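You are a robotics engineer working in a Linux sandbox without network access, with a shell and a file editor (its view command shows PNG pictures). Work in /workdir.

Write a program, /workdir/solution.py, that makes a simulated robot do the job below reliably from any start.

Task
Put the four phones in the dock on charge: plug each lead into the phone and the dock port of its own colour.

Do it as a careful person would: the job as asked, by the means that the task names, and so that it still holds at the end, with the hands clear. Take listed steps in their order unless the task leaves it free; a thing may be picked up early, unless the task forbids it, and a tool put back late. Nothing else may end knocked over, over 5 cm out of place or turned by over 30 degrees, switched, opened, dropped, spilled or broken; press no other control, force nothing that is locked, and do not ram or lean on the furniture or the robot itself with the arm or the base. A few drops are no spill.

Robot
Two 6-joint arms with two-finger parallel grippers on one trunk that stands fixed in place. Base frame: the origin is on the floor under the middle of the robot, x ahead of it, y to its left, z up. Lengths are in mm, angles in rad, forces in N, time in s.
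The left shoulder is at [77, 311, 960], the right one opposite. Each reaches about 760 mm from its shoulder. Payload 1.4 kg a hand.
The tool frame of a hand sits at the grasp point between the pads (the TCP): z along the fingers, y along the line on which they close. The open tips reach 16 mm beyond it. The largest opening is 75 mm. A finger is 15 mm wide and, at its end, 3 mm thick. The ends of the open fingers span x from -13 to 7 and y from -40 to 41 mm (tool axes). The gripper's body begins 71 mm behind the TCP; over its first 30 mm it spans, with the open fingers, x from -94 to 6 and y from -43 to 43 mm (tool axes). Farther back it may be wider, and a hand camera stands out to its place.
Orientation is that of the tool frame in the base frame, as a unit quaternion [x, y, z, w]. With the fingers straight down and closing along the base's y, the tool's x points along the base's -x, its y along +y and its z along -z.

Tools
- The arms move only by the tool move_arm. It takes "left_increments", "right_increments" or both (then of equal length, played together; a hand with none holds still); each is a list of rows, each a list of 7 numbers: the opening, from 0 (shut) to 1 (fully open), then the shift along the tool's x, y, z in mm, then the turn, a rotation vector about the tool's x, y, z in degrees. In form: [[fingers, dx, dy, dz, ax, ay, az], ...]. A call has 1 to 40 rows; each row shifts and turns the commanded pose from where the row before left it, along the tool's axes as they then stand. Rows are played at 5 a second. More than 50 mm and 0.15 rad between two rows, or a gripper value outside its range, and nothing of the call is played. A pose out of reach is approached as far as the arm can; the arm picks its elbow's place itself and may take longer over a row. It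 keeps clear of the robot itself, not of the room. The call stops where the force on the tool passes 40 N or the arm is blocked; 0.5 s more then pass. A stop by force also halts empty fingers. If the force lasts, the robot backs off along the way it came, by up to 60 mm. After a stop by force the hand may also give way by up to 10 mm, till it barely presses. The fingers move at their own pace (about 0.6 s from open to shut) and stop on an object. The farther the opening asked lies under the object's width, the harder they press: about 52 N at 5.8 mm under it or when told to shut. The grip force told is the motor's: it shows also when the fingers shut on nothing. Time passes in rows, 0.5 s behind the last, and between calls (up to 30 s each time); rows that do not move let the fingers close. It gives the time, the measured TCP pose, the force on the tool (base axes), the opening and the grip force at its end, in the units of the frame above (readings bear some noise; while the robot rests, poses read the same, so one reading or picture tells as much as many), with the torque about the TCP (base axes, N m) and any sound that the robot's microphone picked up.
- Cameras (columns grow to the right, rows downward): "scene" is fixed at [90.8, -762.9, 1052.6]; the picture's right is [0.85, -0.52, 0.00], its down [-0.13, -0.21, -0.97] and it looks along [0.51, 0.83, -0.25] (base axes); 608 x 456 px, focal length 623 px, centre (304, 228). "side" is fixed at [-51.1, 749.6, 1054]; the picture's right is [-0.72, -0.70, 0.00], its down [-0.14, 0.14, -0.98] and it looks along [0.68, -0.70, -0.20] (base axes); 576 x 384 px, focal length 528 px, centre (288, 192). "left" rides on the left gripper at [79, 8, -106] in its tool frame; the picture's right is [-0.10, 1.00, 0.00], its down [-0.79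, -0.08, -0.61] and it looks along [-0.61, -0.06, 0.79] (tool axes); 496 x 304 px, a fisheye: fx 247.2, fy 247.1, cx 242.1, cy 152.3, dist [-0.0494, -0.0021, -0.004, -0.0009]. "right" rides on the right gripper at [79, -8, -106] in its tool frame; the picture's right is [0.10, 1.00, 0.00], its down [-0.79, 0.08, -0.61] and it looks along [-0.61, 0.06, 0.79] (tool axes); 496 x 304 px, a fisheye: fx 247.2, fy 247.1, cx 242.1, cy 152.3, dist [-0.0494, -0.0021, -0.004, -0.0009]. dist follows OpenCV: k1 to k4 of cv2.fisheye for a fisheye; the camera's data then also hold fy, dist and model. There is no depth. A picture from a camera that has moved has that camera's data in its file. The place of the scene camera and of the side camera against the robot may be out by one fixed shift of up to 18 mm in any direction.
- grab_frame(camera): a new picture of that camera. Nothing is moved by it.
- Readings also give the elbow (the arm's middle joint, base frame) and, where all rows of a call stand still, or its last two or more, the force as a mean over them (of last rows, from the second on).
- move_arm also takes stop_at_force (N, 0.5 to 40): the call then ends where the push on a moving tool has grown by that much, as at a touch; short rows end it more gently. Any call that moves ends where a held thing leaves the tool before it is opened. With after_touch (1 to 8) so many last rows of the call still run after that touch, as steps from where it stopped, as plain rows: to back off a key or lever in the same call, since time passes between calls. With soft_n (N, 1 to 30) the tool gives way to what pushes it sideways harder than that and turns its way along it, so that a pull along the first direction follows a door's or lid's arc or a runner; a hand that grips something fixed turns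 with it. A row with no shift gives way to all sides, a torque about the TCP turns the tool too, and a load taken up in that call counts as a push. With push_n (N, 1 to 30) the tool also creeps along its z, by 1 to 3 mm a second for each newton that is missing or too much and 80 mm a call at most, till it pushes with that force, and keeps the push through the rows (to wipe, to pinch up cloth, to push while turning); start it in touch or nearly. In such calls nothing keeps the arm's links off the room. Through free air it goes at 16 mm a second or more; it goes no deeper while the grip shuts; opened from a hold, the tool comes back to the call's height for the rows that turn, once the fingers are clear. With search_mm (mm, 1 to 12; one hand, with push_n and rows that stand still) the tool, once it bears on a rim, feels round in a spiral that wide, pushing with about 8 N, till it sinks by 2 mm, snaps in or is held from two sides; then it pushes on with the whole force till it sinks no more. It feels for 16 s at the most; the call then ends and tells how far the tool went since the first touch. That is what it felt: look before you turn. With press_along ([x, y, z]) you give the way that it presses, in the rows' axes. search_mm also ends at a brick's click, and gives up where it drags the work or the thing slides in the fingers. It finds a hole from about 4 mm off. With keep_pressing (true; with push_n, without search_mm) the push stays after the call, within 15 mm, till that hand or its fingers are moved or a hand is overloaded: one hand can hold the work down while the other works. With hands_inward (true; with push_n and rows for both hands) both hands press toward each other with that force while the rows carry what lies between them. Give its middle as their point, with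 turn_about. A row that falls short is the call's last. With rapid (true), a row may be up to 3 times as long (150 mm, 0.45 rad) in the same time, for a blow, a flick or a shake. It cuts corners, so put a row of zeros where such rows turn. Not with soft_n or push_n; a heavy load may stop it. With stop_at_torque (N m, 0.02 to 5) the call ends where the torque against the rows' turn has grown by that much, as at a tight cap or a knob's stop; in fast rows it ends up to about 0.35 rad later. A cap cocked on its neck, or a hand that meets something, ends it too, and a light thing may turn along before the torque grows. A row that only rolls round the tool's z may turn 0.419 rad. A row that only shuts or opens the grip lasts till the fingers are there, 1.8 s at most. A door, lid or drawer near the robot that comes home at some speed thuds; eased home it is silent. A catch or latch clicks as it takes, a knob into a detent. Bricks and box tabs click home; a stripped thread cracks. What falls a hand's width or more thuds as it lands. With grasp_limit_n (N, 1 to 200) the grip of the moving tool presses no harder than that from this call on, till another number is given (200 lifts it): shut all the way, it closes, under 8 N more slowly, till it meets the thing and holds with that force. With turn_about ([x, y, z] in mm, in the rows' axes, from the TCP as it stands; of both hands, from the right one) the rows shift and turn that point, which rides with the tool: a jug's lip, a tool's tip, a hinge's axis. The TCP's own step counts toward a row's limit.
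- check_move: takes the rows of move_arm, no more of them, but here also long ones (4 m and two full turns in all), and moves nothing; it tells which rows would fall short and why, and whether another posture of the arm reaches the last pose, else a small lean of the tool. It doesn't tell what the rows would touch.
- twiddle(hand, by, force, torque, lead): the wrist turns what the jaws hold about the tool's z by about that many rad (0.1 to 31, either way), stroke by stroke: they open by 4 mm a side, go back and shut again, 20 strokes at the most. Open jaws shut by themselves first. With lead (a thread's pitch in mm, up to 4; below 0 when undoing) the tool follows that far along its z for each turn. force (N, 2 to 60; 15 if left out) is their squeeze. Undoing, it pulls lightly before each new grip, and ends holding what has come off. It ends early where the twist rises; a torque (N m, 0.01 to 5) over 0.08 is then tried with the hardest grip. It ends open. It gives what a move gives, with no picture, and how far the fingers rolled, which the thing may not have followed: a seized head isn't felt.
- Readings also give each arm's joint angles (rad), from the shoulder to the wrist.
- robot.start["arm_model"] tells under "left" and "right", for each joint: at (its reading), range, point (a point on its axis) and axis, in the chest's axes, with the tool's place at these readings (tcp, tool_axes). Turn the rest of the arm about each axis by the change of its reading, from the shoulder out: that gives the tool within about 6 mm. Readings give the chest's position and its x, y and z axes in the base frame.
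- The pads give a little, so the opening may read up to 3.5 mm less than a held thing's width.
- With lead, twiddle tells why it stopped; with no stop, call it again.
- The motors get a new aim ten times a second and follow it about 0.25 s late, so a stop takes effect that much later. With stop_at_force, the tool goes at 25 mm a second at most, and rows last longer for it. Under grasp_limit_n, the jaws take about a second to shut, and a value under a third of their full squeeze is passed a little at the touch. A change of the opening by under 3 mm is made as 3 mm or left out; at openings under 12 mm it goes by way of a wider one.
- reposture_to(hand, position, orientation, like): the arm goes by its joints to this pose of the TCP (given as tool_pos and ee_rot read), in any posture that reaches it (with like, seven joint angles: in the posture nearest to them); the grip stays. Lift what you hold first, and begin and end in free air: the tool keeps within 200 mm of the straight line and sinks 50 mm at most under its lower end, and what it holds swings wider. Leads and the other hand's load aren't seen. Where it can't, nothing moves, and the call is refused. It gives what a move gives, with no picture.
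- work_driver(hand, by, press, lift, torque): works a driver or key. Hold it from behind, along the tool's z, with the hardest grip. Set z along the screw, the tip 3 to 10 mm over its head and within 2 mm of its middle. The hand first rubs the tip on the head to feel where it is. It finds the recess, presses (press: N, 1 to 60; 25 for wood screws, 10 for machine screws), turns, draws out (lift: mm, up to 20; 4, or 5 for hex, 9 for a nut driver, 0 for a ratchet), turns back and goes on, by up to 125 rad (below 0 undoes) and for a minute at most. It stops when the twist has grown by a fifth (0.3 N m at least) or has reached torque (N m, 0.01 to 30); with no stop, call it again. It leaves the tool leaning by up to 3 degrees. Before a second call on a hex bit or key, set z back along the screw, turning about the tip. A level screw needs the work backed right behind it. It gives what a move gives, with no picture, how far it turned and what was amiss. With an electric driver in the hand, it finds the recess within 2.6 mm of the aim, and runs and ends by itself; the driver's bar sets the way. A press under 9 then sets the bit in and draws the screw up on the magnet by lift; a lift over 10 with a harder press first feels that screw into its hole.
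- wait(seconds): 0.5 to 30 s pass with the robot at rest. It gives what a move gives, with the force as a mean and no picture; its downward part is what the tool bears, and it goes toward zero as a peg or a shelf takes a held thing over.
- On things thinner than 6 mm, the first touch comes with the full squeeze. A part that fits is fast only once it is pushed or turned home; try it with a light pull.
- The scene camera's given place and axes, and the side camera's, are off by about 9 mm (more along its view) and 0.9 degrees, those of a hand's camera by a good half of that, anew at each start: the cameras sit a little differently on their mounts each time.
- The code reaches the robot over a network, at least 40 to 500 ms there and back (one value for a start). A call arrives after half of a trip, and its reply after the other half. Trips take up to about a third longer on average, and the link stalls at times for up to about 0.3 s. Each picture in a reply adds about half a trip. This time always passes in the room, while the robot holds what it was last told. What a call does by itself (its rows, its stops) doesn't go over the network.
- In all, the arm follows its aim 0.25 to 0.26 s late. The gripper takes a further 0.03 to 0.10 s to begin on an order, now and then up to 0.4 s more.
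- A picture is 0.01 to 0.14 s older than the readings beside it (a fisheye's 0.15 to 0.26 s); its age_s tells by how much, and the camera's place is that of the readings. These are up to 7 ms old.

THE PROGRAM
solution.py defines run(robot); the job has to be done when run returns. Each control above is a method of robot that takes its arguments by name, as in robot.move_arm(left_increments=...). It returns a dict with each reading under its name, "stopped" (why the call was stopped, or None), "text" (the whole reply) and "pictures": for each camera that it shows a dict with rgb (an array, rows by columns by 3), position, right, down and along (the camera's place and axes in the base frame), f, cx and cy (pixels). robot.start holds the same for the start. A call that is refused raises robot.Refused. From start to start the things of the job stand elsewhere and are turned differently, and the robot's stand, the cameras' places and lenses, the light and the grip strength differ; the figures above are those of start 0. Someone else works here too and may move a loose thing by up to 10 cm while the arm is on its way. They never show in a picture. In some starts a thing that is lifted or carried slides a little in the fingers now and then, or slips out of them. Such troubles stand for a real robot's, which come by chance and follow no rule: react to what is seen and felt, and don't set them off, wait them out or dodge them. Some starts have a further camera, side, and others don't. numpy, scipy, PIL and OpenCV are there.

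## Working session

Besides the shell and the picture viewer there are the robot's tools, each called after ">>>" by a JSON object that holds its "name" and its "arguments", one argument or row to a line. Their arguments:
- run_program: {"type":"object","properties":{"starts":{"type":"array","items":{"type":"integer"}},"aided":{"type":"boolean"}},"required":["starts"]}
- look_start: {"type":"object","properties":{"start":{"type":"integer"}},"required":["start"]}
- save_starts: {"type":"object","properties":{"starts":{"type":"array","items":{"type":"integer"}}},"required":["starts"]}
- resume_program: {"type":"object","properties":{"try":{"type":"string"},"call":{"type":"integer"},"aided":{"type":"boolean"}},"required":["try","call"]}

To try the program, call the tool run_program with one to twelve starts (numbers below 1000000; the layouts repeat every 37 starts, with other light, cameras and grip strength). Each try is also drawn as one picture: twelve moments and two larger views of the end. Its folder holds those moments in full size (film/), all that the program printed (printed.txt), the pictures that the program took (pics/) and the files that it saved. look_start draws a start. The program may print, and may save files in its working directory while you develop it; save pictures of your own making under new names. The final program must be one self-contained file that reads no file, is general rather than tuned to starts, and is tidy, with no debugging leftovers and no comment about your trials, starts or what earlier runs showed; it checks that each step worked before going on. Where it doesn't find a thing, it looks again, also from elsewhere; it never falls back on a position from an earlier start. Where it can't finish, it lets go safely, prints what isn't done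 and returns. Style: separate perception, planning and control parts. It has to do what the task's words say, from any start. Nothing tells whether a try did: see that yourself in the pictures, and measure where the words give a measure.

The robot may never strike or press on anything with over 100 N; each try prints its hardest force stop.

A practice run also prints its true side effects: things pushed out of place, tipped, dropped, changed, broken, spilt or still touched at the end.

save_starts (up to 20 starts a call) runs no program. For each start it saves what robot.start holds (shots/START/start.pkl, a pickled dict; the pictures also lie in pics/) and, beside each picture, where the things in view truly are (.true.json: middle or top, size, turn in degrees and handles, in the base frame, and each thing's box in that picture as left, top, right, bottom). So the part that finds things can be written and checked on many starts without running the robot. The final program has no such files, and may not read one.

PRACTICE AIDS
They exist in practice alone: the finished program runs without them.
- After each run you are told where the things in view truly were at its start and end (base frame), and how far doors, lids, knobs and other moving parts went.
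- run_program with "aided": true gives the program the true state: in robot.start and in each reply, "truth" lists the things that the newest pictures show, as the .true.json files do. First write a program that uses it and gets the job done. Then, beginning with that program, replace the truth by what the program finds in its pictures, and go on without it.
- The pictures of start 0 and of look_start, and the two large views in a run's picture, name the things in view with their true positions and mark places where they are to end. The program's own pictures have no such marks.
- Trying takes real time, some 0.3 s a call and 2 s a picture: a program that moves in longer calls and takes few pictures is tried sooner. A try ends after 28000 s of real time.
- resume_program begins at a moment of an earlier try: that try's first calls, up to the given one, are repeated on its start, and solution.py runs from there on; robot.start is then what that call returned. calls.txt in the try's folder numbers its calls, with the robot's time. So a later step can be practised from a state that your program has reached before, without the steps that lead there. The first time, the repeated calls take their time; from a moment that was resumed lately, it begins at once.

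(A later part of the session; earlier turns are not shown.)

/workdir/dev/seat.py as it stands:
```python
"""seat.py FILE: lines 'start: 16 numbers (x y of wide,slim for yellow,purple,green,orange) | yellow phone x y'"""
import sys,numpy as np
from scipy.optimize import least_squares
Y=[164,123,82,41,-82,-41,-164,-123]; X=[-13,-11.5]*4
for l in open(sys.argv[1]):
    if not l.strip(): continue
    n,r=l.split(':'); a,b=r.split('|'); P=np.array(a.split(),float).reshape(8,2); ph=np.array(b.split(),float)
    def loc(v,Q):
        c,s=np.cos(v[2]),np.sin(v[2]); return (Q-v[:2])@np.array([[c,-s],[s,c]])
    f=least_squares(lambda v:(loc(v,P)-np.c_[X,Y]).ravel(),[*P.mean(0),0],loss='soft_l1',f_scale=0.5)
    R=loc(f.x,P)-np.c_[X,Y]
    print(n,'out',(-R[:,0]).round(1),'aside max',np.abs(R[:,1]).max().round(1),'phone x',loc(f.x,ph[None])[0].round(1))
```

>>> {"name": "run_program", "arguments": {
  "starts": [313,314,315,316,317,318,319,320,321,322,323,324]
}}

```text
start 313: the program ran to its end; ended at 800 s after 560 calls; force stops 0; side effects: none; picture: runs/084_start313/film.png
truly, at the start (base frame, mm): yellow lead middle [421.0, 327.0, 722.0]; wide yellow plug middle [509.0, 338.0, 724.0], turned -97.0 degrees; slim yellow plug middle [504.0, 296.0, 724.0], turned -97.0 degrees; purple lead middle [483.0, 261.0, 722.0]; wide purple plug middle [571.0, 243.0, 724.0], turned -119.0 degrees; slim purple plug middle [551.0, 206.0, 724.0], turned -119.0 degrees; green lead middle [446.0, -300.0, 722.0]; wide green plug middle [531.0, -277.0, 724.0], turned -88.0 degrees; slim green plug middle [532.0, -319.0, 724.0], turned -88.0 degrees; orange lead middle [427.0, -418.0, 722.0]; wide orange plug middle [506.0, -380.0, 724.0], turned -78.0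 degrees; slim orange plug middle [515.0, -421.0, 724.0], turned -78.0 degrees; ultraviolet curing lamp plug middle [640.0, 508.0, 805.0], turned 0.0 degrees; orange phone middle [485.0, -164.0, 771.0], turned -86.0 degrees
truly, at the end (base frame, mm): yellow lead middle [307.0, 86.0, 733.0]; wide yellow plug middle [385.0, 118.0, 742.0], turned -86.0 degrees; slim yellow plug middle [387.0, 77.0, 771.0], turned -86.0 degrees; purple lead middle [314.0, 0.0, 734.0]; wide purple plug middle [390.0, 36.0, 742.0], turned -86.0 degrees; slim purple plug middle [393.0, -6.0, 771.0], turned -86.0 degrees; green lead middle [322.0, -114.0, 740.0]; wide green plug middle [401.0, -128.0, 742.0], turned -86.0 degrees; slim green plug middle [399.0, -88.0, 771.0], turned -86.0 degrees; orange lead middle [327.0, -194.0, 741.0]; wide orange plug middle [406.0, -210.0, 742.0], turned -87.0 degrees; slim orange plug middle [404.0, -170.0, 771.0], turned -86.0 degrees; orange phone middle [486.0, -164.0, 771.0], turned -86.0 degrees; microfibre cloth middle [646.0, -377.0, 723.0], its own corners [[715.0, -444.0, 723.0], [711.0, -314.0, 725.0], [581.0, -313.0, 723.0], [585.0, -442.0, 723.0]], 100% lying open; ultraviolet curing lamp middle [645.0, 280.0, 752.0], turned -90.0 degrees; curing lamp key middle [645.0, 240.0, 784.0], slid to -0.0 (shut 0.0, open 2.0)
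truly, parts that move: curing lamp key slides from 0 (shut) to 2 (open) mm: -0 at the start, -0 to -0 on the way, -0 at the end

start 314: the program ran to its end; ended at 889 s after 593 calls; force stops 0; side effects: none; picture: runs/084_start314/film.png
truly, at the start (base frame, mm): yellow lead middle [409.0, 464.0, 722.0]; wide yellow plug middle [494.0, 484.0, 724.0], turned -90.0 degrees; slim yellow plug middle [494.0, 442.0, 724.0], turned -90.0 degrees; purple lead middle [420.0, 387.0, 722.0]; wide purple plug middle [508.0, 388.0, 724.0], turned -103.0 degrees; slim purple plug middle [498.0, 347.0, 724.0], turned -103.0 degrees; green lead middle [464.0, -133.0, 722.0]; wide green plug middle [547.0, -101.0, 724.0], turned -83.0 degrees; slim green plug middle [552.0, -142.0, 724.0], turned -83.0 degrees; orange lead middle [351.0, -193.0, 722.0]; wide orange plug middle [439.0, -204.0, 724.0], turned -111.0 degrees; slim orange plug middle [424.0, -243.0, 724.0], turned -111.0 degrees; purple phone middle [499.0, 156.0, 771.0], turned -86.0 degrees; yellow phone middle [493.0, 238.0, 771.0], turned -86.0 degrees; orange phone middle [510.0, -8.0, 771.0], turned -86.0 degrees; green phone middle [505.0, 74.0, 771.0], turned -86.0 degrees
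truly, at the end (base frame, mm): yellow lead middle [330.0, 241.0, 737.0]; wide yellow plug middle [409.0, 273.0, 742.0], turned -86.0 degrees; slim yellow plug middle [412.0, 232.0, 771.0], turned -86.0 degrees; purple lead middle [336.0, 160.0, 737.0]; wide purple plug middle [415.0, 191.0, 742.0], turned -86.0 degrees; slim purple plug middle [418.0, 151.0, 771.0], turned -86.0 degrees; green lead middle [347.0, 39.0, 742.0]; wide green plug middle [426.0, 27.0, 742.0], turned -86.0 degrees; slim green plug middle [423.0, 68.0, 771.0], turned -86.0 degrees; orange lead middle [352.0, -43.0, 742.0]; wide orange plug middle [432.0, -55.0, 742.0], turned -86.0 degrees; slim orange plug middle [429.0, -14.0, 771.0], turned -86.0 degrees; yellow phone middle [494.0, 238.0, 771.0], turned -86.0 degrees; curing lamp key middle [645.0, 390.0, 784.0], slid to -0.0 (shut 0.0, open 2.0); microfibre cloth middle [646.0, -227.0, 723.0], its own corners [[715.0, -294.0, 723.0], [711.0, -164.0, 725.0], [581.0, -163.0, 723.0], [585.0, -292.0, 723.0]], 100% lying open; ultraviolet curing lamp middle [645.0, 430.0, 752.0], turned -90.0 degrees
truly, parts that move: curing lamp key slides from 0 (shut) to 2 (open) mm: -0 at the start, -0 to -0 on the way, -0 at the end

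start 315: the program ran to its end; ended at 1089 s after 662 calls; force stops 0; side effects: none; picture: runs/084_start315/film.png
truly, at the start (base frame, mm): yellow lead middle [524.0, 340.0, 722.0]; wide yellow plug middle [608.0, 365.0, 724.0], turned -88.0 degrees; slim yellow plug middle [610.0, 323.0, 724.0], turned -88.0 degrees; purple lead middle [417.0, 268.0, 722.0]; wide purple plug middle [502.0, 289.0, 724.0], turned -90.0 degrees; slim purple plug middle [502.0, 247.0, 724.0], turned -90.0 degrees; green lead middle [503.0, -262.0, 722.0]; wide green plug middle [581.0, -222.0, 724.0], turned -77.0 degrees; slim green plug middle [591.0, -263.0, 724.0], turned -77.0 degrees; orange lead middle [407.0, -307.0, 722.0]; wide orange plug middle [493.0, -326.0, 724.0], turned -116.0 degrees; slim orange plug middle [475.0, -364.0, 724.0], turned -116.0 degrees; orange phone middle [523.0, -119.0, 771.0], turned -96.0 degrees; yellow phone middle [550.0, 126.0, 771.0], turned -96.0 degrees; green phone middle [532.0, -37.0, 771.0], turned -96.0 degrees; purple phone middle [541.0, 44.0, 771.0], turned -96.0 degrees
truly, at the end (base frame, mm): yellow lead middle [387.0, 160.0, 738.0]; wide yellow plug middle [473.0, 176.0, 742.0], turned -96.0 degrees; slim yellow plug middle [465.0, 136.0, 771.0], turned -96.0 degrees; purple lead middle [380.0, 77.0, 737.0]; wide purple plug middle [464.0, 94.0, 742.0], turned -96.0 degrees; slim purple plug middle [459.0, 54.0, 771.0], turned -96.0 degrees; green lead middle [371.0, -58.0, 743.0]; wide green plug middle [446.0, -69.0, 742.0], turned -97.0 degrees; slim green plug middle [451.0, -29.0, 771.0], turned -96.0 degrees; orange lead middle [362.0, -124.0, 739.0]; wide orange plug middle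 [437.0, -151.0, 742.0], turned -97.0 degrees; slim orange plug middle [442.0, -111.0, 771.0], turned -96.0 degrees; curing lamp key middle [695.0, 290.0, 784.0], slid to -0.0 (shut 0.0, open 2.0); ultraviolet curing lamp middle [695.0, 330.0, 752.0], turned -90.0 degrees; yellow phone middle [547.0, 127.0, 771.0], turned -96.0 degrees; green circuit board middle [675.0, 180.0, 721.0], turned 85.0 degrees
truly, parts that move: curing lamp key slides from 0 (shut) to 2 (open) mm: -0 at the start, -0 to -0 on the way, -0 at the end
Setback: the left arm was held up.

start 316: the program ran to its end; ended at 953 s after 698 calls; force stops 0; side effects: none; picture: runs/084_start316/film.png
truly, at the start (base frame, mm): yellow lead middle [476.0, 276.0, 722.0]; wide yellow plug middle [533.0, 343.0, 724.0], turned -54.0 degrees; slim yellow plug middle [558.0, 309.0, 724.0], turned -54.0 degrees; purple lead middle [564.0, 304.0, 723.0]; wide purple plug middle [652.0, 321.0, 724.0], turned -101.0 degrees; slim purple plug middle [644.0, 280.0, 724.0], turned -101.0 degrees; green lead middle [421.0, -237.0, 722.0]; wide green plug middle [505.0, -211.0, 724.0], turned -86.0 degrees; slim green plug middle [508.0, -253.0, 724.0], turned -86.0 degrees; orange lead middle [674.0, -230.0, 722.0]; wide orange plug middle [755.0, -194.0, 724.0], turned -80.0 degrees; slim orange plug middle [762.0, -235.0, 724.0], turned -80.0 degrees; orange phone middle [570.0, -117.0, 771.0], turned -89.0 degrees; green phone middle [569.0, -35.0, 771.0], turned -89.0 degrees; charging dock middle [571.0, 6.0, 748.0], turned -89.0 degrees; purple phone middle [567.0, 47.0, 771.0], turned -89.0 degrees
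truly, at the end (base frame, mm): yellow lead middle [404.0, 143.0, 733.0]; wide yellow plug middle [483.0, 169.0, 742.0], turned -89.0 degrees; slim yellow plug middle [483.0, 129.0, 771.0], turned -89.0 degrees; purple lead middle [406.0, 55.0, 735.0]; wide purple plug middle [484.0, 87.0, 742.0], turned -89.0 degrees; slim purple plug middle [486.0, 47.0, 771.0], turned -89.0 degrees; green lead middle [410.0, -60.0, 738.0]; wide green plug middle [488.0, -77.0, 742.0], turned -89.0 degrees; slim green plug middle [487.0, -37.0, 771.0], turned -89.0 degrees; orange lead middle [412.0, -144.0, 739.0]; wide orange plug middle [489.0, -159.0, 742.0], turned -89.0 degrees; slim orange plug middle [489.0, -119.0, 771.0], turned -89.0 degrees; orange phone middle [571.0, -117.0, 771.0], turned -89.0 degrees; yellow phone middle [565.0, 130.0, 771.0], turned -89.0 degrees; curing lamp key middle [745.0, 290.0, 784.0], slid to -0.0 (shut 0.0, open 2.0); ultraviolet curing lamp middle [745.0, 330.0, 752.0], turned -90.0 degrees
truly, parts that move: curing lamp key slides from 0 (shut) to 2 (open) mm: -0 at the start, -0 to -0 on the way, -0 at the end; new phone battery pull tab turns from -9 (shut) to 180 (open) degrees: -9 at the start, -9 to -9 on the way, -9 at the end

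start 317: the program ran to its end; ended at 1185 s after 786 calls; force stops 0; side effects: none; picture: runs/084_start317/film.png
truly, at the start (base frame, mm): yellow lead middle [329.0, 435.0, 722.0]; wide yellow plug middle [413.0, 408.0, 724.0], turned -122.0 degrees; slim yellow plug middle [391.0, 372.0, 724.0], turned -122.0 degrees; purple lead middle [445.0, 299.0, 722.0]; wide purple plug middle [527.0, 329.0, 724.0], turned -84.0 degrees; slim purple plug middle [532.0, 287.0, 724.0], turned -84.0 degrees; green lead middle [548.0, -156.0, 722.0]; wide green plug middle [632.0, -131.0, 724.0], turned -87.0 degrees; slim green plug middle [634.0, -173.0, 724.0], turned -87.0 degrees; orange lead middle [395.0, -297.0, 722.0]; wide orange plug middle [483.0, -290.0, 724.0], turned -99.0 degrees; slim orange plug middle [476.0, -331.0, 724.0], turned -99.0 degrees; yellow phone middle [504.0, 179.0, 771.0], turned -95.0 degrees; purple phone middle [496.0, 97.0, 771.0], turned -95.0 degrees; charging dock middle [496.0, 56.0, 749.0], turned -95.0 degrees; green phone middle [489.0, 16.0, 772.0], turned -95.0 degrees
truly, at the end (base frame, mm): yellow lead middle [338.0, 222.0, 738.0]; wide yellow plug middle [420.0, 245.0, 742.0], turned -92.0 degrees; slim yellow plug middle [419.0, 204.0, 771.0], turned -92.0 degrees; purple lead middle [335.0, 141.0, 737.0]; wide purple plug middle [417.0, 163.0, 742.0], turned -92.0 degrees; slim purple plug middle [415.0, 123.0, 771.0], turned -92.0 degrees; green lead middle [332.0, 16.0, 741.0]; wide green plug middle [410.0, -1.0, 742.0], turned -93.0 degrees; slim green plug middle [412.0, 39.0, 771.0], turned -92.0 degrees; orange lead middle [329.0, -63.0, 742.0]; wide orange plug middle [407.0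, -83.0, 742.0], turned -93.0 degrees; slim orange plug middle [408.0, -43.0, 771.0], turned -92.0 degrees; curing lamp key middle [645.0, 340.0, 784.0], slid to -0.0 (shut 0.0, open 2.0); ultraviolet curing lamp middle [645.0, 380.0, 752.0], turned -90.0 degrees; yellow phone middle [501.0, 200.0, 771.0], turned -93.0 degrees; microfibre cloth middle [646.0, -277.0, 723.0], its own corners [[715.0, -344.0, 723.0], [711.0, -214.0, 725.0], [581.0, -213.0, 723.0], [585.0, -342.0, 723.0]], 100% lying open
truly, parts that move: curing lamp key slides from 0 (shut) to 2 (open) mm: -0 at the start, -0 to -0 on the way, -0 at the end; new phone battery pull tab turns from -9 (shut) to 180 (open) degrees: -9 at the start, -9 to -9 on the way, -9 at the end

start 318: the program ran to its end; ended at 1164 s after 847 calls; force stops 0; side effects: none; picture: runs/084_start318/film.png
truly, at the start (base frame, mm): yellow lead middle [492.0, 324.0, 722.0]; wide yellow plug middle [576.0, 352.0, 724.0], turned -85.0 degrees; slim yellow plug middle [580.0, 310.0, 724.0], turned -85.0 degrees; purple lead middle [556.0, 178.0, 722.0]; wide purple plug middle [625.0, 232.0, 724.0], turned -66.0 degrees; slim purple plug middle [643.0, 194.0, 724.0], turned -66.0 degrees; green lead middle [466.0, -255.0, 722.0]; wide green plug middle [554.0, -257.0, 724.0], turned -105.0 degrees; slim green plug middle [543.0, -298.0, 724.0], turned -105.0 degrees; orange lead middle [530.0, -426.0, 722.0]; wide orange plug middle [606.0, -383.0, 724.0], turned -74.0 degrees; slim orange plug middle [618.0, -423.0, 724.0], turned -74.0 degrees; ultraviolet curing lamp plug middle [740.0, 508.0, 805.0], turned 0.0 degrees
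truly, at the end (base frame, mm): yellow lead middle [398.0, 92.0, 734.0]; wide yellow plug middle [480.0, 113.0, 742.0], turned -94.0 degrees; slim yellow plug middle [476.0, 73.0, 771.0], turned -95.0 degrees; purple lead middle [389.0, 15.0, 742.0]; wide purple plug middle [475.0, 31.0, 742.0], turned -94.0 degrees; slim purple plug middle [472.0, -9.0, 771.0], turned -94.0 degrees; green lead middle [443.0, -132.0, 737.0]; wide green plug middle [464.0, -133.0, 742.0], turned -94.0 degrees; slim green plug middle [467.0, -93.0, 771.0], turned -94.0 degrees; orange lead middle [383.0, -190.0, 737.0]; wide orange plug middle [459.0, -215.0, 742.0], turned -94.0 degrees; slim orange plug middle [462.0, -174.0, 771.0], turned -93.0 degrees; orange phone middle [544.0, -179.0, 771.0], turned -94.0 degrees; yellow phone middle [558.0, 66.0, 771.0], turned -95.0 degrees; curing lamp key middle [745.0, 240.0, 784.0], slid to -0.0 (shut 0.0, open 2.0); ultraviolet curing lamp middle [745.0, 280.0, 752.0], turned -90.0 degrees
truly, parts that move: curing lamp key slides from 0 (shut) to 2 (open) mm: -0 at the start, -0 to -0 on the way, -0 at the end

start 319: the program ran to its end; ended at 1824 s after 1097 calls; force stops 0; side effects: none; picture: runs/084_start319/film.png
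truly, at the start (base frame, mm): yellow lead middle [442.0, 329.0, 722.0]; wide yellow plug middle [527.0, 305.0, 724.0], turned -120.0 degrees; slim yellow plug middle [506.0, 269.0, 724.0], turned -119.0 degrees; purple lead middle [519.0, 229.0, 722.0]; wide purple plug middle [606.0, 247.0, 724.0], turned -91.0 degrees; slim purple plug middle [604.0, 205.0, 724.0], turned -92.0 degrees; green lead middle [629.0, -276.0, 722.0]; wide green plug middle [706.0, -234.0, 724.0], turned -76.0 degrees; slim green plug middle [717.0, -275.0, 724.0], turned -76.0 degrees; orange lead middle [492.0, -351.0, 722.0]; wide orange plug middle [580.0, -360.0, 724.0], turned -110.0 degrees; slim orange plug middle [566.0, -400.0, 724.0], turned -110.0 degrees; orange phone middle [542.0, -146.0, 771.0], turned -89.0 degrees; green phone middle [541.0, -64.0, 771.0], turned -89.0 degrees; purple phone middle [540.0, 18.0, 771.0], turned -89.0 degrees; charging dock middle [544.0, -22.0, 748.0], turned -89.0 degrees
truly, at the end (base frame, mm): yellow lead middle [377.0, 113.0, 735.0]; wide yellow plug middle [457.0, 141.0, 742.0], turned -89.0 degrees; slim yellow plug middle [457.0, 101.0, 771.0], turned -89.0 degrees; purple lead middle [377.0, 33.0, 736.0]; wide purple plug middle [458.0, 59.0, 742.0], turned -89.0 degrees; slim purple plug middle [457.0, 19.0, 771.0], turned -90.0 degrees; green lead middle [379.0, -85.0, 738.0]; wide green plug middle [460.0, -106.0, 742.0], turned 91.0 degrees; slim green plug middle [459.0, -66.0, 771.0], turned 90.0 degrees; orange lead middle [382.0, -165.0, 741.0]; wide orange plug middle [461.0, -188.0, 742.0], turned -90.0 degrees; slim orange plug middle [461.0, -147.0, 771.0], turned -89.0 degrees; orange phone middle [543.0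, -146.0, 771.0], turned -89.0 degrees; ultraviolet curing lamp middle [695.0, 280.0, 752.0], turned -90.0 degrees; yellow phone middle [539.0, 101.0, 771.0], turned -89.0 degrees; microfibre cloth middle [693.0, -375.0, 723.0], its own corners [[759.0, -444.0, 723.0], [758.0, -314.0, 725.0], [631.0, -308.0, 723.0], [630.0, -437.0, 723.0]], 100% lying open
truly, parts that move: curing lamp key slides from 0 (shut) to 2 (open) mm: -0 at the start, -0 to -0 on the way, -0 at the end; new phone battery pull tab turns from -9 (shut) to 180 (open) degrees: -9 at the start, -9 to -9 on the way, -9 at the end
Setback: the plug would not go in.
Setback: the slim plug measured 8.4 mm between the fingers.
Setback: the slim plug measured 8.2 mm between the fingers.
Setback: the slim plug measured 8.2 mm between the fingers.
Setback: the slim plug measured 8.2 mm between the fingers.
Setback: the slim plug measured 8.2 mm between the fingers.
Setback: the plug slipped out of the fingers.

start 320: the program ran to its end; ended at 1719 s after 950 calls; force stops 0; side effects: none; picture: runs/084_start320/film.png
truly, at the start (base frame, mm): yellow lead middle [361.0, 465.0, 722.0]; wide yellow plug middle [443.0, 497.0, 724.0], turned -82.0 degrees; slim yellow plug middle [449.0, 455.0, 724.0], turned -82.0 degrees; purple lead middle [457.0, 410.0, 722.0]; wide purple plug middle [540.0, 440.0, 724.0], turned -84.0 degrees; slim purple plug middle [545.0, 398.0, 724.0], turned -84.0 degrees; green lead middle [551.0, -51.0, 722.0]; wide green plug middle [639.0, -39.0, 724.0], turned -96.0 degrees; slim green plug middle [635.0, -81.0, 724.0], turned -96.0 degrees; orange lead middle [389.0, -133.0, 722.0]; wide orange plug middle [471.0, -164.0, 724.0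], turned -125.0 degrees; slim orange plug middle [447.0, -199.0, 724.0], turned -125.0 degrees; yellow phone middle [484.0, 293.0, 771.0], turned -94.0 degrees; purple phone middle [478.0, 211.0, 771.0], turned -94.0 degrees; charging dock middle [479.0, 170.0, 748.0], turned -94.0 degrees; green phone middle [473.0, 129.0, 771.0], turned -94.0 degrees
truly, at the end (base frame, mm): yellow lead middle [324.0, 338.0, 739.0]; wide yellow plug middle [407.0, 358.0, 742.0], turned -94.0 degrees; slim yellow plug middle [404.0, 317.0, 771.0], turned -94.0 degrees; purple lead middle [320.0, 262.0, 734.0]; wide purple plug middle [401.0, 276.0, 742.0], turned -95.0 degrees; slim purple plug middle [398.0, 236.0, 771.0], turned -93.0 degrees; green lead middle [313.0, 123.0, 740.0]; wide green plug middle [389.0, 113.0, 742.0], turned -95.0 degrees; slim green plug middle [391.0, 153.0, 771.0], turned -93.0 degrees; orange lead middle [307.0, 56.0, 739.0]; wide orange plug middle [383.0, 31.0, 742.0], turned -94.0 degrees; slim orange plug middle [386.0, 71.0, 771.0], turned -94.0 degrees; yellow phone middle [486.0, 310.0, 771.0], turned -94.0 degrees; curing lamp key middle [645.0, 440.0, 784.0], slid to -0.0 (shut 0.0, open 2.0); ultraviolet curing lamp middle [645.0, 480.0, 752.0], turned -90.0 degrees; ultraviolet curing lamp cord middle [636.0, 634.0, 732.0]
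truly, parts that move: curing lamp key slides from 0 (shut) to 2 (open) mm: -0 at the start, -0 to -0 on the way, -0 at the end; new phone battery pull tab turns from -9 (shut) to 180 (open) degrees: -9 at the start, -9 to -9 on the way, -9 at the end
Setback: the slim plug measured 14.1 mm between the fingers.

start 321: the program ran to its end; ended at 929 s after 648 calls; force stops 0; side effects: none; picture: runs/084_start321/film.png
truly, at the start (base frame, mm): yellow lead middle [485.0, 538.0, 722.0]; wide yellow plug middle [573.0, 536.0, 724.0], turned -105.0 degrees; slim yellow plug middle [562.0, 495.0, 724.0], turned -105.0 degrees; purple lead middle [513.0, 440.0, 722.0]; wide purple plug middle [601.0, 448.0, 724.0], turned -98.0 degrees; slim purple plug middle [595.0, 407.0, 724.0], turned -98.0 degrees; green lead middle [481.0, -90.0, 722.0]; wide green plug middle [568.0, -72.0, 724.0], turned -92.0 degrees; slim green plug middle [567.0, -114.0, 724.0], turned -92.0 degrees; orange lead middle [420.0, -141.0, 722.0]; wide orange plug middle [506.0, -159.0, 724.0], turned -115.0 degrees; slim orange plug middle [489.0, -197.0, 724.0], turned -115.0 degrees; orange phone middle [605.0, 40.0, 771.0], turned -89.0 degrees; green phone middle [603.0, 122.0, 771.0], turned -89.0 degrees; charging dock middle [605.0, 163.0, 748.0], turned -89.0 degrees; purple phone middle [601.0, 204.0, 771.0], turned -89.0 degrees
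truly, at the end (base frame, mm): yellow lead middle [436.0, 296.0, 738.0]; wide yellow plug middle [516.0, 325.0, 742.0], turned -89.0 degrees; slim yellow plug middle [517.0, 283.0, 771.0], turned -88.0 degrees; purple lead middle [438.0, 215.0, 738.0]; wide purple plug middle [518.0, 243.0, 742.0], turned -89.0 degrees; slim purple plug middle [519.0, 202.0, 771.0], turned -88.0 degrees; green lead middle [444.0, 92.0, 742.0]; wide green plug middle [522.0, 79.0, 742.0], turned -89.0 degrees; slim green plug middle [522.0, 121.0, 771.0], turned -88.0 degrees; orange lead middle [446.0, 11.0, 742.0]; wide orange plug middle [524.0, -3.0, 742.0], turned -89.0 degrees; slim orange plug middle [524.0, 37.0, 771.0], turned -88.0 degrees; yellow phone middle [600.0, 286.0, 771.0], turned -89.0 degrees; curing lamp key middle [745.0, 440.0, 784.0], slid to -0.0 (shut 0.0, open 2.0); ultraviolet curing lamp middle [745.0, 480.0, 752.0], turned -90.0 degrees; teal phone middle [765.0, -340.0, 724.0], turned 86.0 degrees
truly, parts that move: curing lamp key slides from 0 (shut) to 2 (open) mm: -0 at the start, -0 to -0 on the way, -0 at the end

start 322: the program ran to its end; ended at 1113 s after 791 calls; force stops 0; side effects: none; picture: runs/084_start322/film.png
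truly, at the start (base frame, mm): yellow lead middle [420.0, 430.0, 723.0]; wide yellow plug middle [483.0, 488.0, 724.0], turned -60.0 degrees; slim yellow plug middle [506.0, 455.0, 724.0], turned -65.0 degrees; purple lead middle [413.0, 377.0, 723.0]; wide purple plug middle [500.0, 384.0, 725.0], turned -101.0 degrees; slim purple plug middle [496.0, 342.0, 724.0], turned -99.0 degrees; green lead middle [518.0, -147.0, 722.0]; wide green plug middle [600.0, -112.0, 724.0], turned -81.0 degrees; slim green plug middle [604.0, -153.0, 724.0], turned -81.0 degrees; orange lead middle [416.0, -215.0, 722.0]; wide orange plug middle [499.0, -211.0, 724.0], turned -103.0 degrees; slim orange plug middle [502.0, -229.0, 724.0], turned -89.0 degrees; yellow phone middle [530.0, 229.0, 771.0], turned -95.0 degrees; purple phone middle [523.0, 148.0, 771.0], turned -95.0 degrees; green phone middle [516.0, 66.0, 771.0], turned -95.0 degrees; charging dock middle [523.0, 107.0, 748.0], turned -95.0 degrees
truly, at the end (base frame, mm): yellow lead middle [374.0, 249.0, 733.0]; wide yellow plug middle [452.0, 278.0, 742.0], turned -95.0 degrees; slim yellow plug middle [449.0, 237.0, 771.0], turned -95.0 degrees; purple lead middle [381.0, 219.0, 755.0]; wide purple plug middle [445.0, 196.0, 742.0], turned -94.0 degrees; slim purple plug middle [442.0, 156.0, 771.0], turned -96.0 degrees; green lead middle [355.0, 49.0, 739.0]; wide green plug middle [431.0, 32.0, 742.0], turned -95.0 degrees; slim green plug middle [435.0, 73.0, 771.0], turned -95.0 degrees; orange lead middle [349.0, -22.0, 737.0]; wide orange plug middle [424.0, -49.0, 742.0], turned -95.0 degrees; slim orange plug middle [428.0, -8.0, 771.0], turned -95.0 degrees; yellow phone middle [531.0, 230.0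, 771.0], turned -95.0 degrees; curing lamp key middle [695.0, 390.0, 784.0], slid to -0.0 (shut 0.0, open 2.0); ultraviolet curing lamp middle [695.0, 430.0, 752.0], turned -90.0 degrees; green circuit board middle [675.0, 280.0, 721.0], turned 85.0 degrees
truly, parts that move: curing lamp key slides from 0 (shut) to 2 (open) mm: -0 at the start, -0 to -0 on the way, -0 at the end
Setback: the plug has tipped in the fingers.

start 323: the program ran to its end; ended at 922 s after 627 calls; force stops 0; side effects: none; picture: runs/084_start323/film.png
truly, at the start (base frame, mm): yellow lead middle [280.0, 337.0, 722.0]; wide yellow plug middle [368.0, 342.0, 724.0], turned -100.0 degrees; slim yellow plug middle [360.0, 301.0, 724.0], turned -100.0 degrees; purple lead middle [427.0, 273.0, 722.0]; wide purple plug middle [509.0, 306.0, 724.0], turned -82.0 degrees; slim purple plug middle [515.0, 265.0, 724.0], turned -82.0 degrees; green lead middle [323.0, -223.0, 722.0]; wide green plug middle [411.0, -225.0, 724.0], turned -105.0 degrees; slim green plug middle [400.0, -266.0, 724.0], turned -105.0 degrees; orange lead middle [379.0, -342.0, 722.0]; wide orange plug middle [464.0, -319.0, 724.0], turned -88.0 degrees; slim orange plug middle [466.0, -361.0, 724.0], turned -88.0 degrees; orange phone middle [463.0, -104.0, 771.0], turned -90.0 degrees; green phone middle [463.0, -22.0, 771.0], turned -90.0 degrees; yellow phone middle [463.0, 142.0, 771.0], turned -90.0 degrees; purple phone middle [463.0, 60.0, 771.0], turned -90.0 degrees
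truly, at the end (base frame, mm): yellow lead middle [300.0, 156.0, 739.0]; wide yellow plug middle [381.0, 183.0, 742.0], turned -90.0 degrees; slim yellow plug middle [381.0, 141.0, 771.0], turned -90.0 degrees; purple lead middle [300.0, 75.0, 739.0]; wide purple plug middle [381.0, 101.0, 742.0], turned -90.0 degrees; slim purple plug middle [381.0, 60.0, 771.0], turned -90.0 degrees; green lead middle [304.0, -58.0, 743.0]; wide green plug middle [381.0, -64.0, 742.0], turned -90.0 degrees; slim green plug middle [381.0, -23.0, 771.0], turned -90.0 degrees; orange lead middle [302.0, -129.0, 742.0]; wide orange plug middle [381.0, -145.0, 742.0], turned -91.0 degrees; slim orange plug middle [382.0, -105.0, 771.0], turned -90.0 degrees; curing lamp key middle [595.0, 290.0, 784.0], slid to -0.0 (shut 0.0, open 2.0); ultraviolet curing lamp middle [595.0, 330.0, 752.0], turned -90.0 degrees; yellow phone middle [464.0, 141.0, 771.0], turned -90.0 degrees; orange phone middle [464.0, -105.0, 771.0], turned -90.0 degrees
truly, parts that move: curing lamp key slides from 0 (shut) to 2 (open) mm: -0 at the start, -0 to -0 on the way, -0 at the end

start 324: the program ran to its end; ended at 1017 s after 628 calls; force stops 0; side effects: none; picture: runs/084_start324/film.png
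truly, at the start (base frame, mm): yellow lead middle [320.0, 437.0, 723.0]; wide yellow plug middle [408.0, 445.0, 724.0], turned -98.0 degrees; slim yellow plug middle [402.0, 404.0, 725.0], turned -98.0 degrees; purple lead middle [413.0, 392.0, 722.0]; wide purple plug middle [500.0, 400.0, 724.0], turned -99.0 degrees; slim purple plug middle [494.0, 359.0, 724.0], turned -99.0 degrees; green lead middle [371.0, -162.0, 722.0]; wide green plug middle [452.0, -128.0, 724.0], turned -81.0 degrees; slim green plug middle [459.0, -169.0, 724.0], turned -81.0 degrees; orange lead middle [392.0, -263.0, 722.0]; wide orange plug middle [474.0, -230.0, 724.0], turned -82.0 degrees; slim orange plug middle [480.0, -271.0, 724.0], turned -82.0 degrees; orange phone middle [450.0, -15.0, 771.0], turned -89.0 degrees; green phone middle [449.0, 67.0, 771.0], turned -89.0 degrees; charging dock middle [452.0, 108.0, 748.0], turned -89.0 degrees; purple phone middle [448.0, 149.0, 771.0], turned -89.0 degrees
truly, at the end (base frame, mm): yellow lead middle [286.0, 247.0, 742.0]; wide yellow plug middle [368.0, 273.0, 742.0], turned -90.0 degrees; slim yellow plug middle [369.0, 231.0, 771.0], turned -90.0 degrees; purple lead middle [287.0, 165.0, 737.0]; wide purple plug middle [369.0, 191.0, 742.0], turned -90.0 degrees; slim purple plug middle [369.0, 150.0, 771.0], turned -90.0 degrees; green lead middle [290.0, 43.0, 742.0]; wide green plug middle [369.0, 26.0, 742.0], turned -90.0 degrees; slim green plug middle [369.0, 68.0, 771.0], turned -90.0 degrees; orange lead middle [290.0, -41.0, 742.0]; wide orange plug middle [369.0, -56.0, 742.0], turned -90.0 degrees; slim orange plug middle [369.0, -16.0, 771.0], turned -90.0 degrees; curing lamp key middle [595.0, 390.0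, 784.0], slid to -0.0 (shut 0.0, open 2.0); yellow phone middle [451.0, 231.0, 771.0], turned -90.0 degrees; ultraviolet curing lamp middle [595.0, 430.0, 752.0], turned -90.0 degrees; microfibre cloth middle [596.0, -227.0, 723.0], its own corners [[665.0, -294.0, 723.0], [661.0, -164.0, 725.0], [531.0, -163.0, 723.0], [535.0, -292.0, 723.0]], 100% lying open
truly, parts that move: curing lamp key slides from 0 (shut) to 2 (open) mm: -0 at the start, -0 to -0 on the way, -0 at the end
```

```bash
cd /workdir/dev; cat > ends/084.txt <<'E'
313: 385 118 387 77 390 36 393 -6 401 -128 399 -88 406 -210 404 -170 | 486 -164
314: 409 273 412 232 415 191 418 151 426 27 423 68 432 -55 429 -14 | 494 238
315: 473 176 465 136 464 94 459 54 446 -69 451 -29 437 -151 442 -111 | 547 127
316: 483 169 483 129 484 87 486 47 488 -77 487 -37 489 -159 489 -119 | 565 130
317: 420 245 419 204 417 163 415 123 410 -1 412 39 407 -83 408 -43 | 501 200
318: 480 113 476 73 475 31 472 -9 464 -133 467 -93 459 -215 462 -174 | 558 66
319: 457 141 457 101 458 59 457 19 460 -106 459 -66 461 -188 461 -147 | 539 101
320: 407 358 404 317 401 276 398 236 389 113 391 153 383 31 386 71 | 486 310
321: 516 325 517 283 518 243 519 202 522 79 522 121 524 -3 524 37 | 600 286
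322: 452 278 449 237 445 196 442 156 431 32 435 73 424 -49 428 -8 | 531 230
323: 381 183 381 141 381 101 381 60 381 -64 381 -23 381 -145 382 -105 | 464 141
324: 368 273 369 231 369 191 369 150 369 26 369 68 369 -56 369 -16 | 451 231
E
python3 seat.py ends/084.txt; ls ../runs/084_start319/pics | wc -l; ls ../runs/084_start319/pics | tail -150 | tr '\n' ' '; cat ks.py
```

```text
313 out [-0.8  1.4 -0.5  0.8 -0.7  0.2 -0.3  0.6] aside max 1.0 phone x [  70.2 -123.4]
314 out [-0.5  0.8 -0.9  0.4 -0.5  1.1 -0.9  0.8] aside max 1.0 phone x [ 69.9 123.5]
315 out [-1.   4.2 -0.9  1.3 -0.5  0.3 -0.4  0.4] aside max 1.2 phone x [ 66.8 123.7]
316 out [-0.8  1.5 -0.2  0.1 -0.9  0.8 -0.3  0.4] aside max 1.0 phone x [ 69.  123.4]
317 out [-0.4  0.4 -0.8  1.  -0.6  0.6 -1.   1.2] aside max 1.1 phone x [ 70.2 122.6]
318 out [-1.   2.  -1.1  0.8 -0.5  0.6 -0.6  0.5] aside max 1.1 phone x [ 68.8 122.3]
319 out [-1.2  0.9 -1.   2.  -0.7  1.2 -0.6  0.4] aside max 1.6 phone x [ 69.6 123.3]
320 out [-0.8  0.7 -0.8  0.8 -0.8  1.7 -0.8  0.6] aside max 0.7 phone x [ 70.1 122. ]
321 out [-0.6  0.9 -0.5  1.  -0.3  0.1 -0.2  0.3] aside max 1.0 phone x [ 70.6 123. ]
322 out [-0.5  0.5 -0.5  0.6 -0.5  0.5 -0.5  0.5] aside max 0.8 phone x [ 70.3 123.1]
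323 out [-0.8  0.7 -0.7  0.9 -0.4  1.  -0.3  0.1] aside max 0.5 phone x [ 70.8 122.4]
324 out [-0.3  0.3 -1.1  0.5 -0.7  0.7 -0.6  0.9] aside max 1.5 phone x [ 70.2 122.4]
428
578_right.json 578_right.png 581_right.json 581_right.png 588_right.json 588_right.png 595_right.json 595_right.png 604_left.json 604_left.png 609_right.json 609_right.png 616_right.json 616_right.png 623_right.json 623_right.png 637_right.json 637_right.png 640_right.json 640_right.png 648_right.json 648_right.png 658_left.json 658_left.png 663_right.json 663_right.png 666_right.json 666_right.png 674_right.json 674_right.png 684_left.json 684_left.png 689_right.json 689_right.png 692_right.json 692_right.png 695_right.json 695_right.png 698_right.json 698_right.png 705_right.json 705_right.png 712_right.json 712_right.png 718_right.json 718_right.png 734_right.json 734_right.png 737_right.json 737_right.png 740_right.json 740_right.png 743_right.json 743_right.png 746_right.json 746_right.png 753_right.json 753_right.png 760_right.json 760_right.png 768_right.json 768_right.png 782_right.json 782_right.png 785_right.json 785_right.png 793_right.json 793_right.png 803_left.json 803_left.png 808_right.json 808_right.png 811_right.json 811_right.png 820_right.json 820_right.png 831_left.json 831_left.png 835_right.json 835_right.png 838_right.json 838_right.png 842_right.json 842_right.png 847_right.json 847_right.png 849_right.json 849_right.png 851_right.json 851_right.png 853_right.json 853_right.png 867_right.json 867_right.png 870_right.json 870_right.png 874_right.json 874_right.png 883_right.json 883_right.png 890_left.json 890_left.png 894_right.json 894_right.png 897_right.json 897_right.png 901_right.json 901_right.png 904_right.json 904_right.png 914_right.json 914_right.png 916_right.json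 916_right.png 918_right.json 918_right.png 920_right.json 920_right.png 922_right.json 922_right.png 926_right.json 926_right.png 929_right.json 929_right.png 933_right.json 933_right.png 940_right.json 940_right.png 942_right.json 942_right.png 956_right.json 956_right.png 961_left.json 961_left.png 964_left.json 964_left.png 967_left.json 967_left.png 970_left.json 970_left.png 975_right.json 975_right.png 979_right.json 979_right.png 982_right.json 982_right.png 985_right.json 985_right.png 991_right.json 991_right.png """ks.py out cols scale RUN:call[,call..] ...: sheet of kept pictures by call number (crop with @x0,y0,x1,y1 at the end)"""
from dbg import *
out,cols,k=sys.argv[1],int(sys.argv[2]),float(sys.argv[3]); crop=(0,0,496,304); ims=[]
args=sys.argv[4:]
if args[-1][0]=='@': crop=tuple(map(int,args.pop()[1:].split(',')))
for a in args:
    run,calls=a.split(':')
    for c in calls.split(','):
        for f in glob.glob(f'../runs/{run}/%03d_*t.pkl'%int(c)):
            rgb=pickle.load(open(f,'rb'))['data']['rgb'][crop[1]:crop[3],crop[0]:crop[2]]
            im=cv2.resize((255*(rgb/255)**.75).astype(np.uint8),None,fx=k,fy=k,interpolation=cv2.INTER_CUBIC)[...,::-1].copy()
            cv2.putText(im,f"{run.split('start')[1]}:{c}",(3,14),0,.5,(0,0,255),2); ims.append(im)
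cv2.imwrite('/workdir/v/'+out,grid(ims,cols))
```

View /workdir/runs/084_start319/film.png

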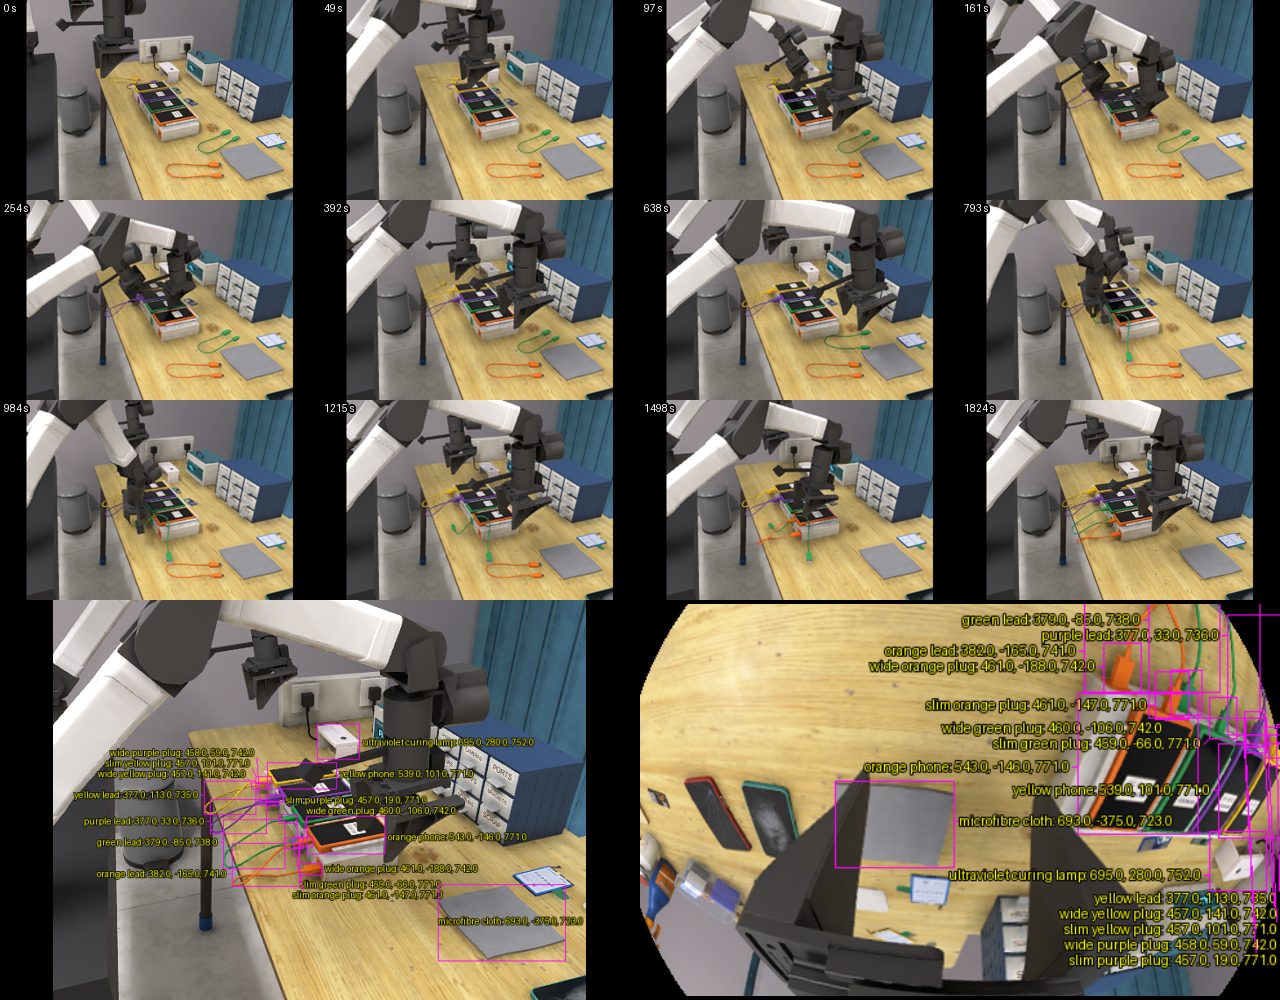

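```bash
cd /workdir/dev; cat > ps.py <<'E'
"""ps.py out cols scale RUN side from to [@crop]: sheet of a run's own pictures"""
import sys,glob,cv2,numpy as np,os
out,cols,k,run,side=sys.argv[1],int(sys.argv[2]),float(sys.argv[3]),sys.argv[4],sys.argv[5]
args=sys.argv[6:]; crop=(0,0,496,304)
if args[-1][0]=='@': crop=tuple(map(int,args.pop()[1:].split(',')))
fs=sorted(glob.glob(f'../runs/{run}/pics/*_{side}.png'),key=lambda f:int(os.path.basename(f).split('_')[0]))
num=lambda f:int(os.path.basename(f).split('_')[0])
fs=[f for f in fs if (num(f) in map(int,args[0].split(',')) if len(args)==1 else int(args[0])<=num(f)<=int(args[1]))]
ims=[]
for f in fs:
    im=cv2.imread(f)[crop[1]:crop[3],crop[0]:crop[2]]
    im=cv2.resize((255*(im/255)**.8).astype(np.uint8),None,fx=k,fy=k,interpolation=cv2.INTER_CUBIC if k>1 else cv2.INTER_AREA)
    cv2.putText(im,str(num(f)),(3,14),0,.5,(0,0,255),2); ims.append(im)
while len(ims)%cols: ims.append(0*ims[0])
cv2.imwrite('/workdir/v/'+out,np.vstack([np.hstack(ims[i:i+cols]) for i in range(0,len(ims),cols)])); print(len(fs))
E
python3 ps.py a2.png 6 0.85 084_start319 right 370 700 @100,20,400,230
```

```text
50
```

View /workdir/v/a2.png

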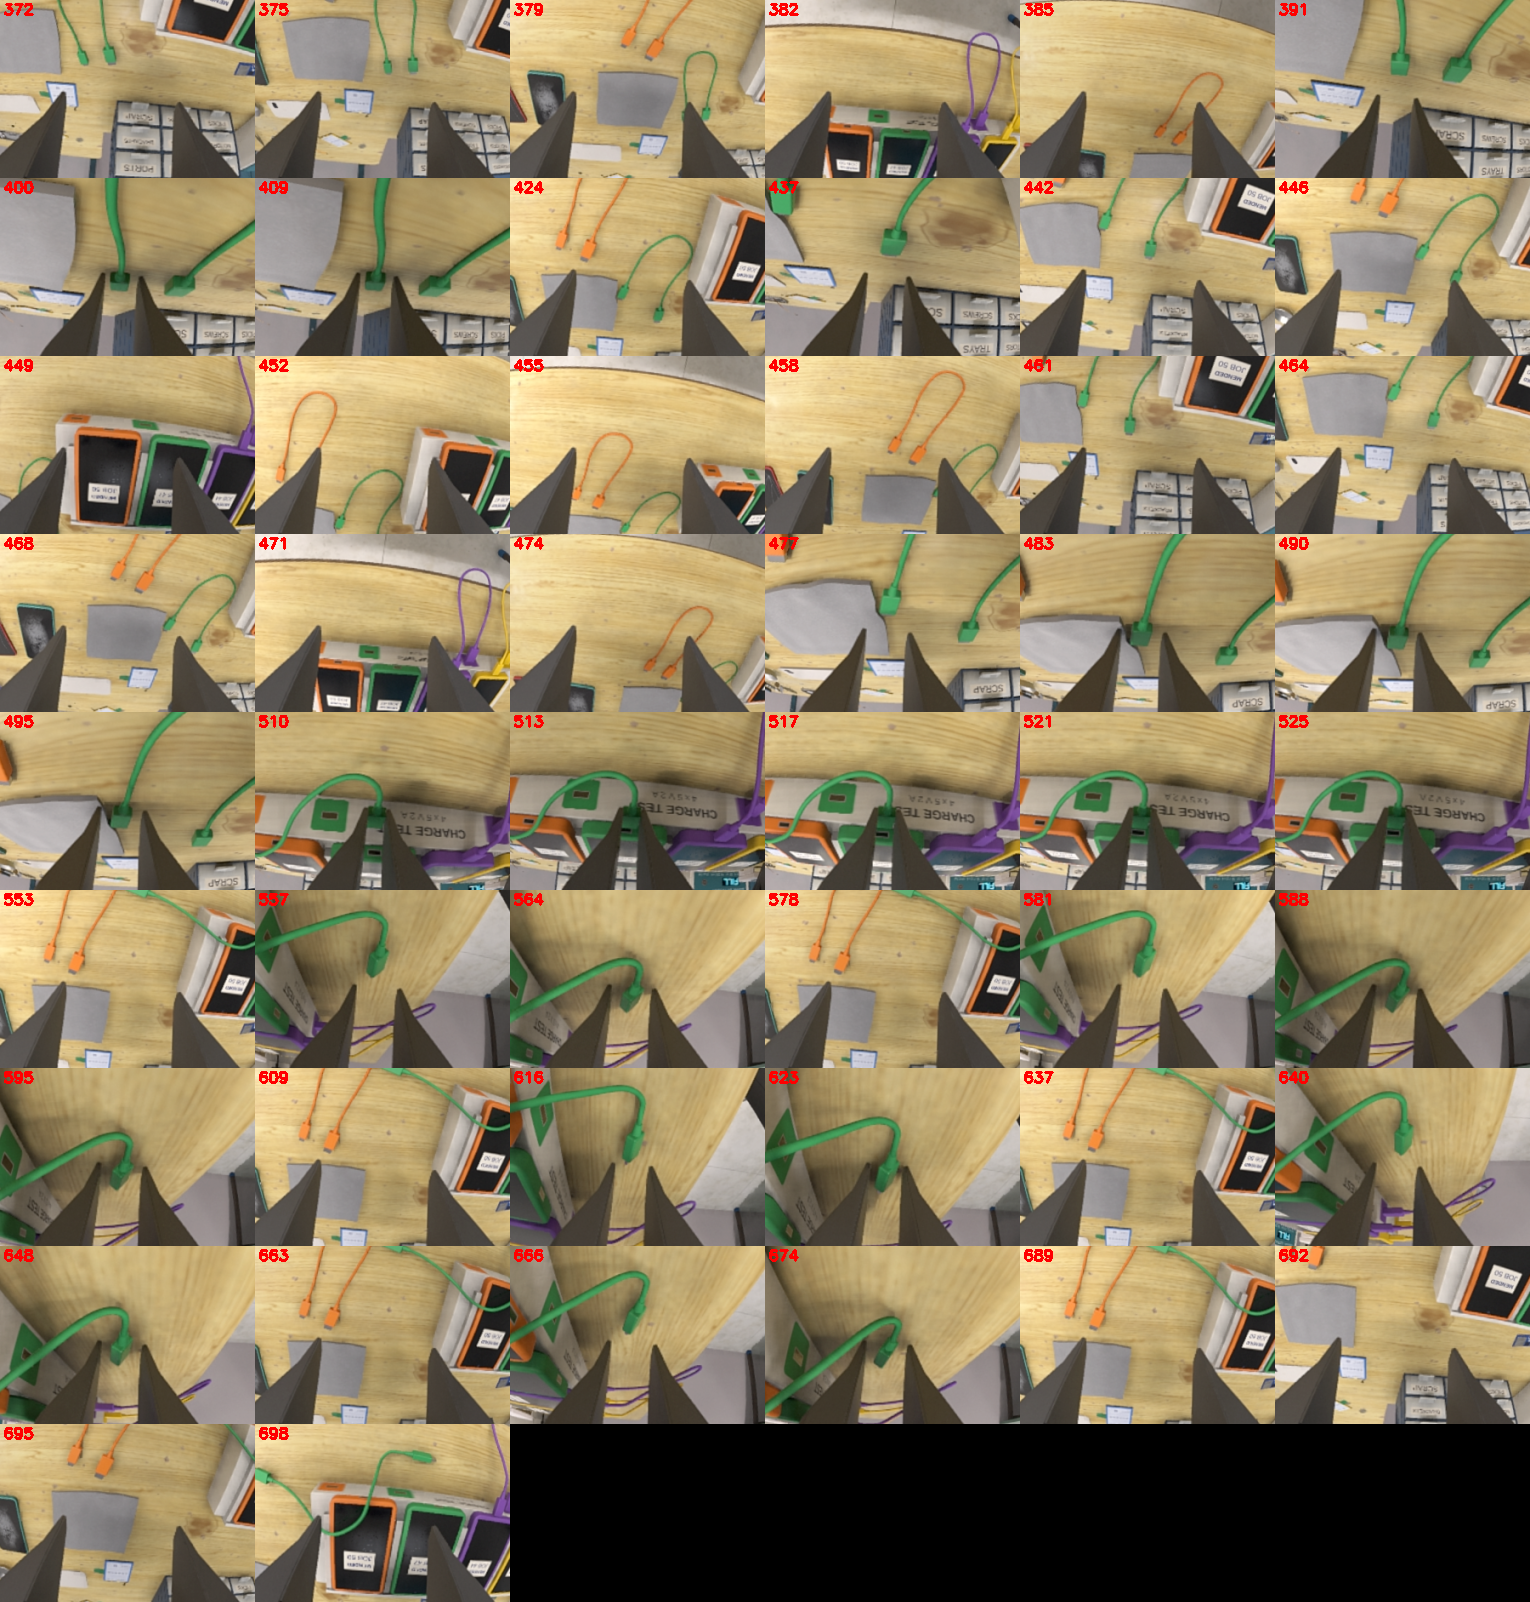

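```bash
cd /workdir/dev; python3 ps.py a2.png 6 0.85 084_start319 right 700 1040 @100,20,400,230; cat ../runs/084_start319/printed.txt
```

```text
51
Setback: the plug would not go in.
Setback: the slim plug measured 8.4 mm between the fingers.
Setback: the slim plug measured 8.2 mm between the fingers.
Setback: the slim plug measured 8.2 mm between the fingers.
Setback: the slim plug measured 8.2 mm between the fingers.
Setback: the slim plug measured 8.2 mm between the fingers.
Setback: the plug slipped out of the fingers.
```

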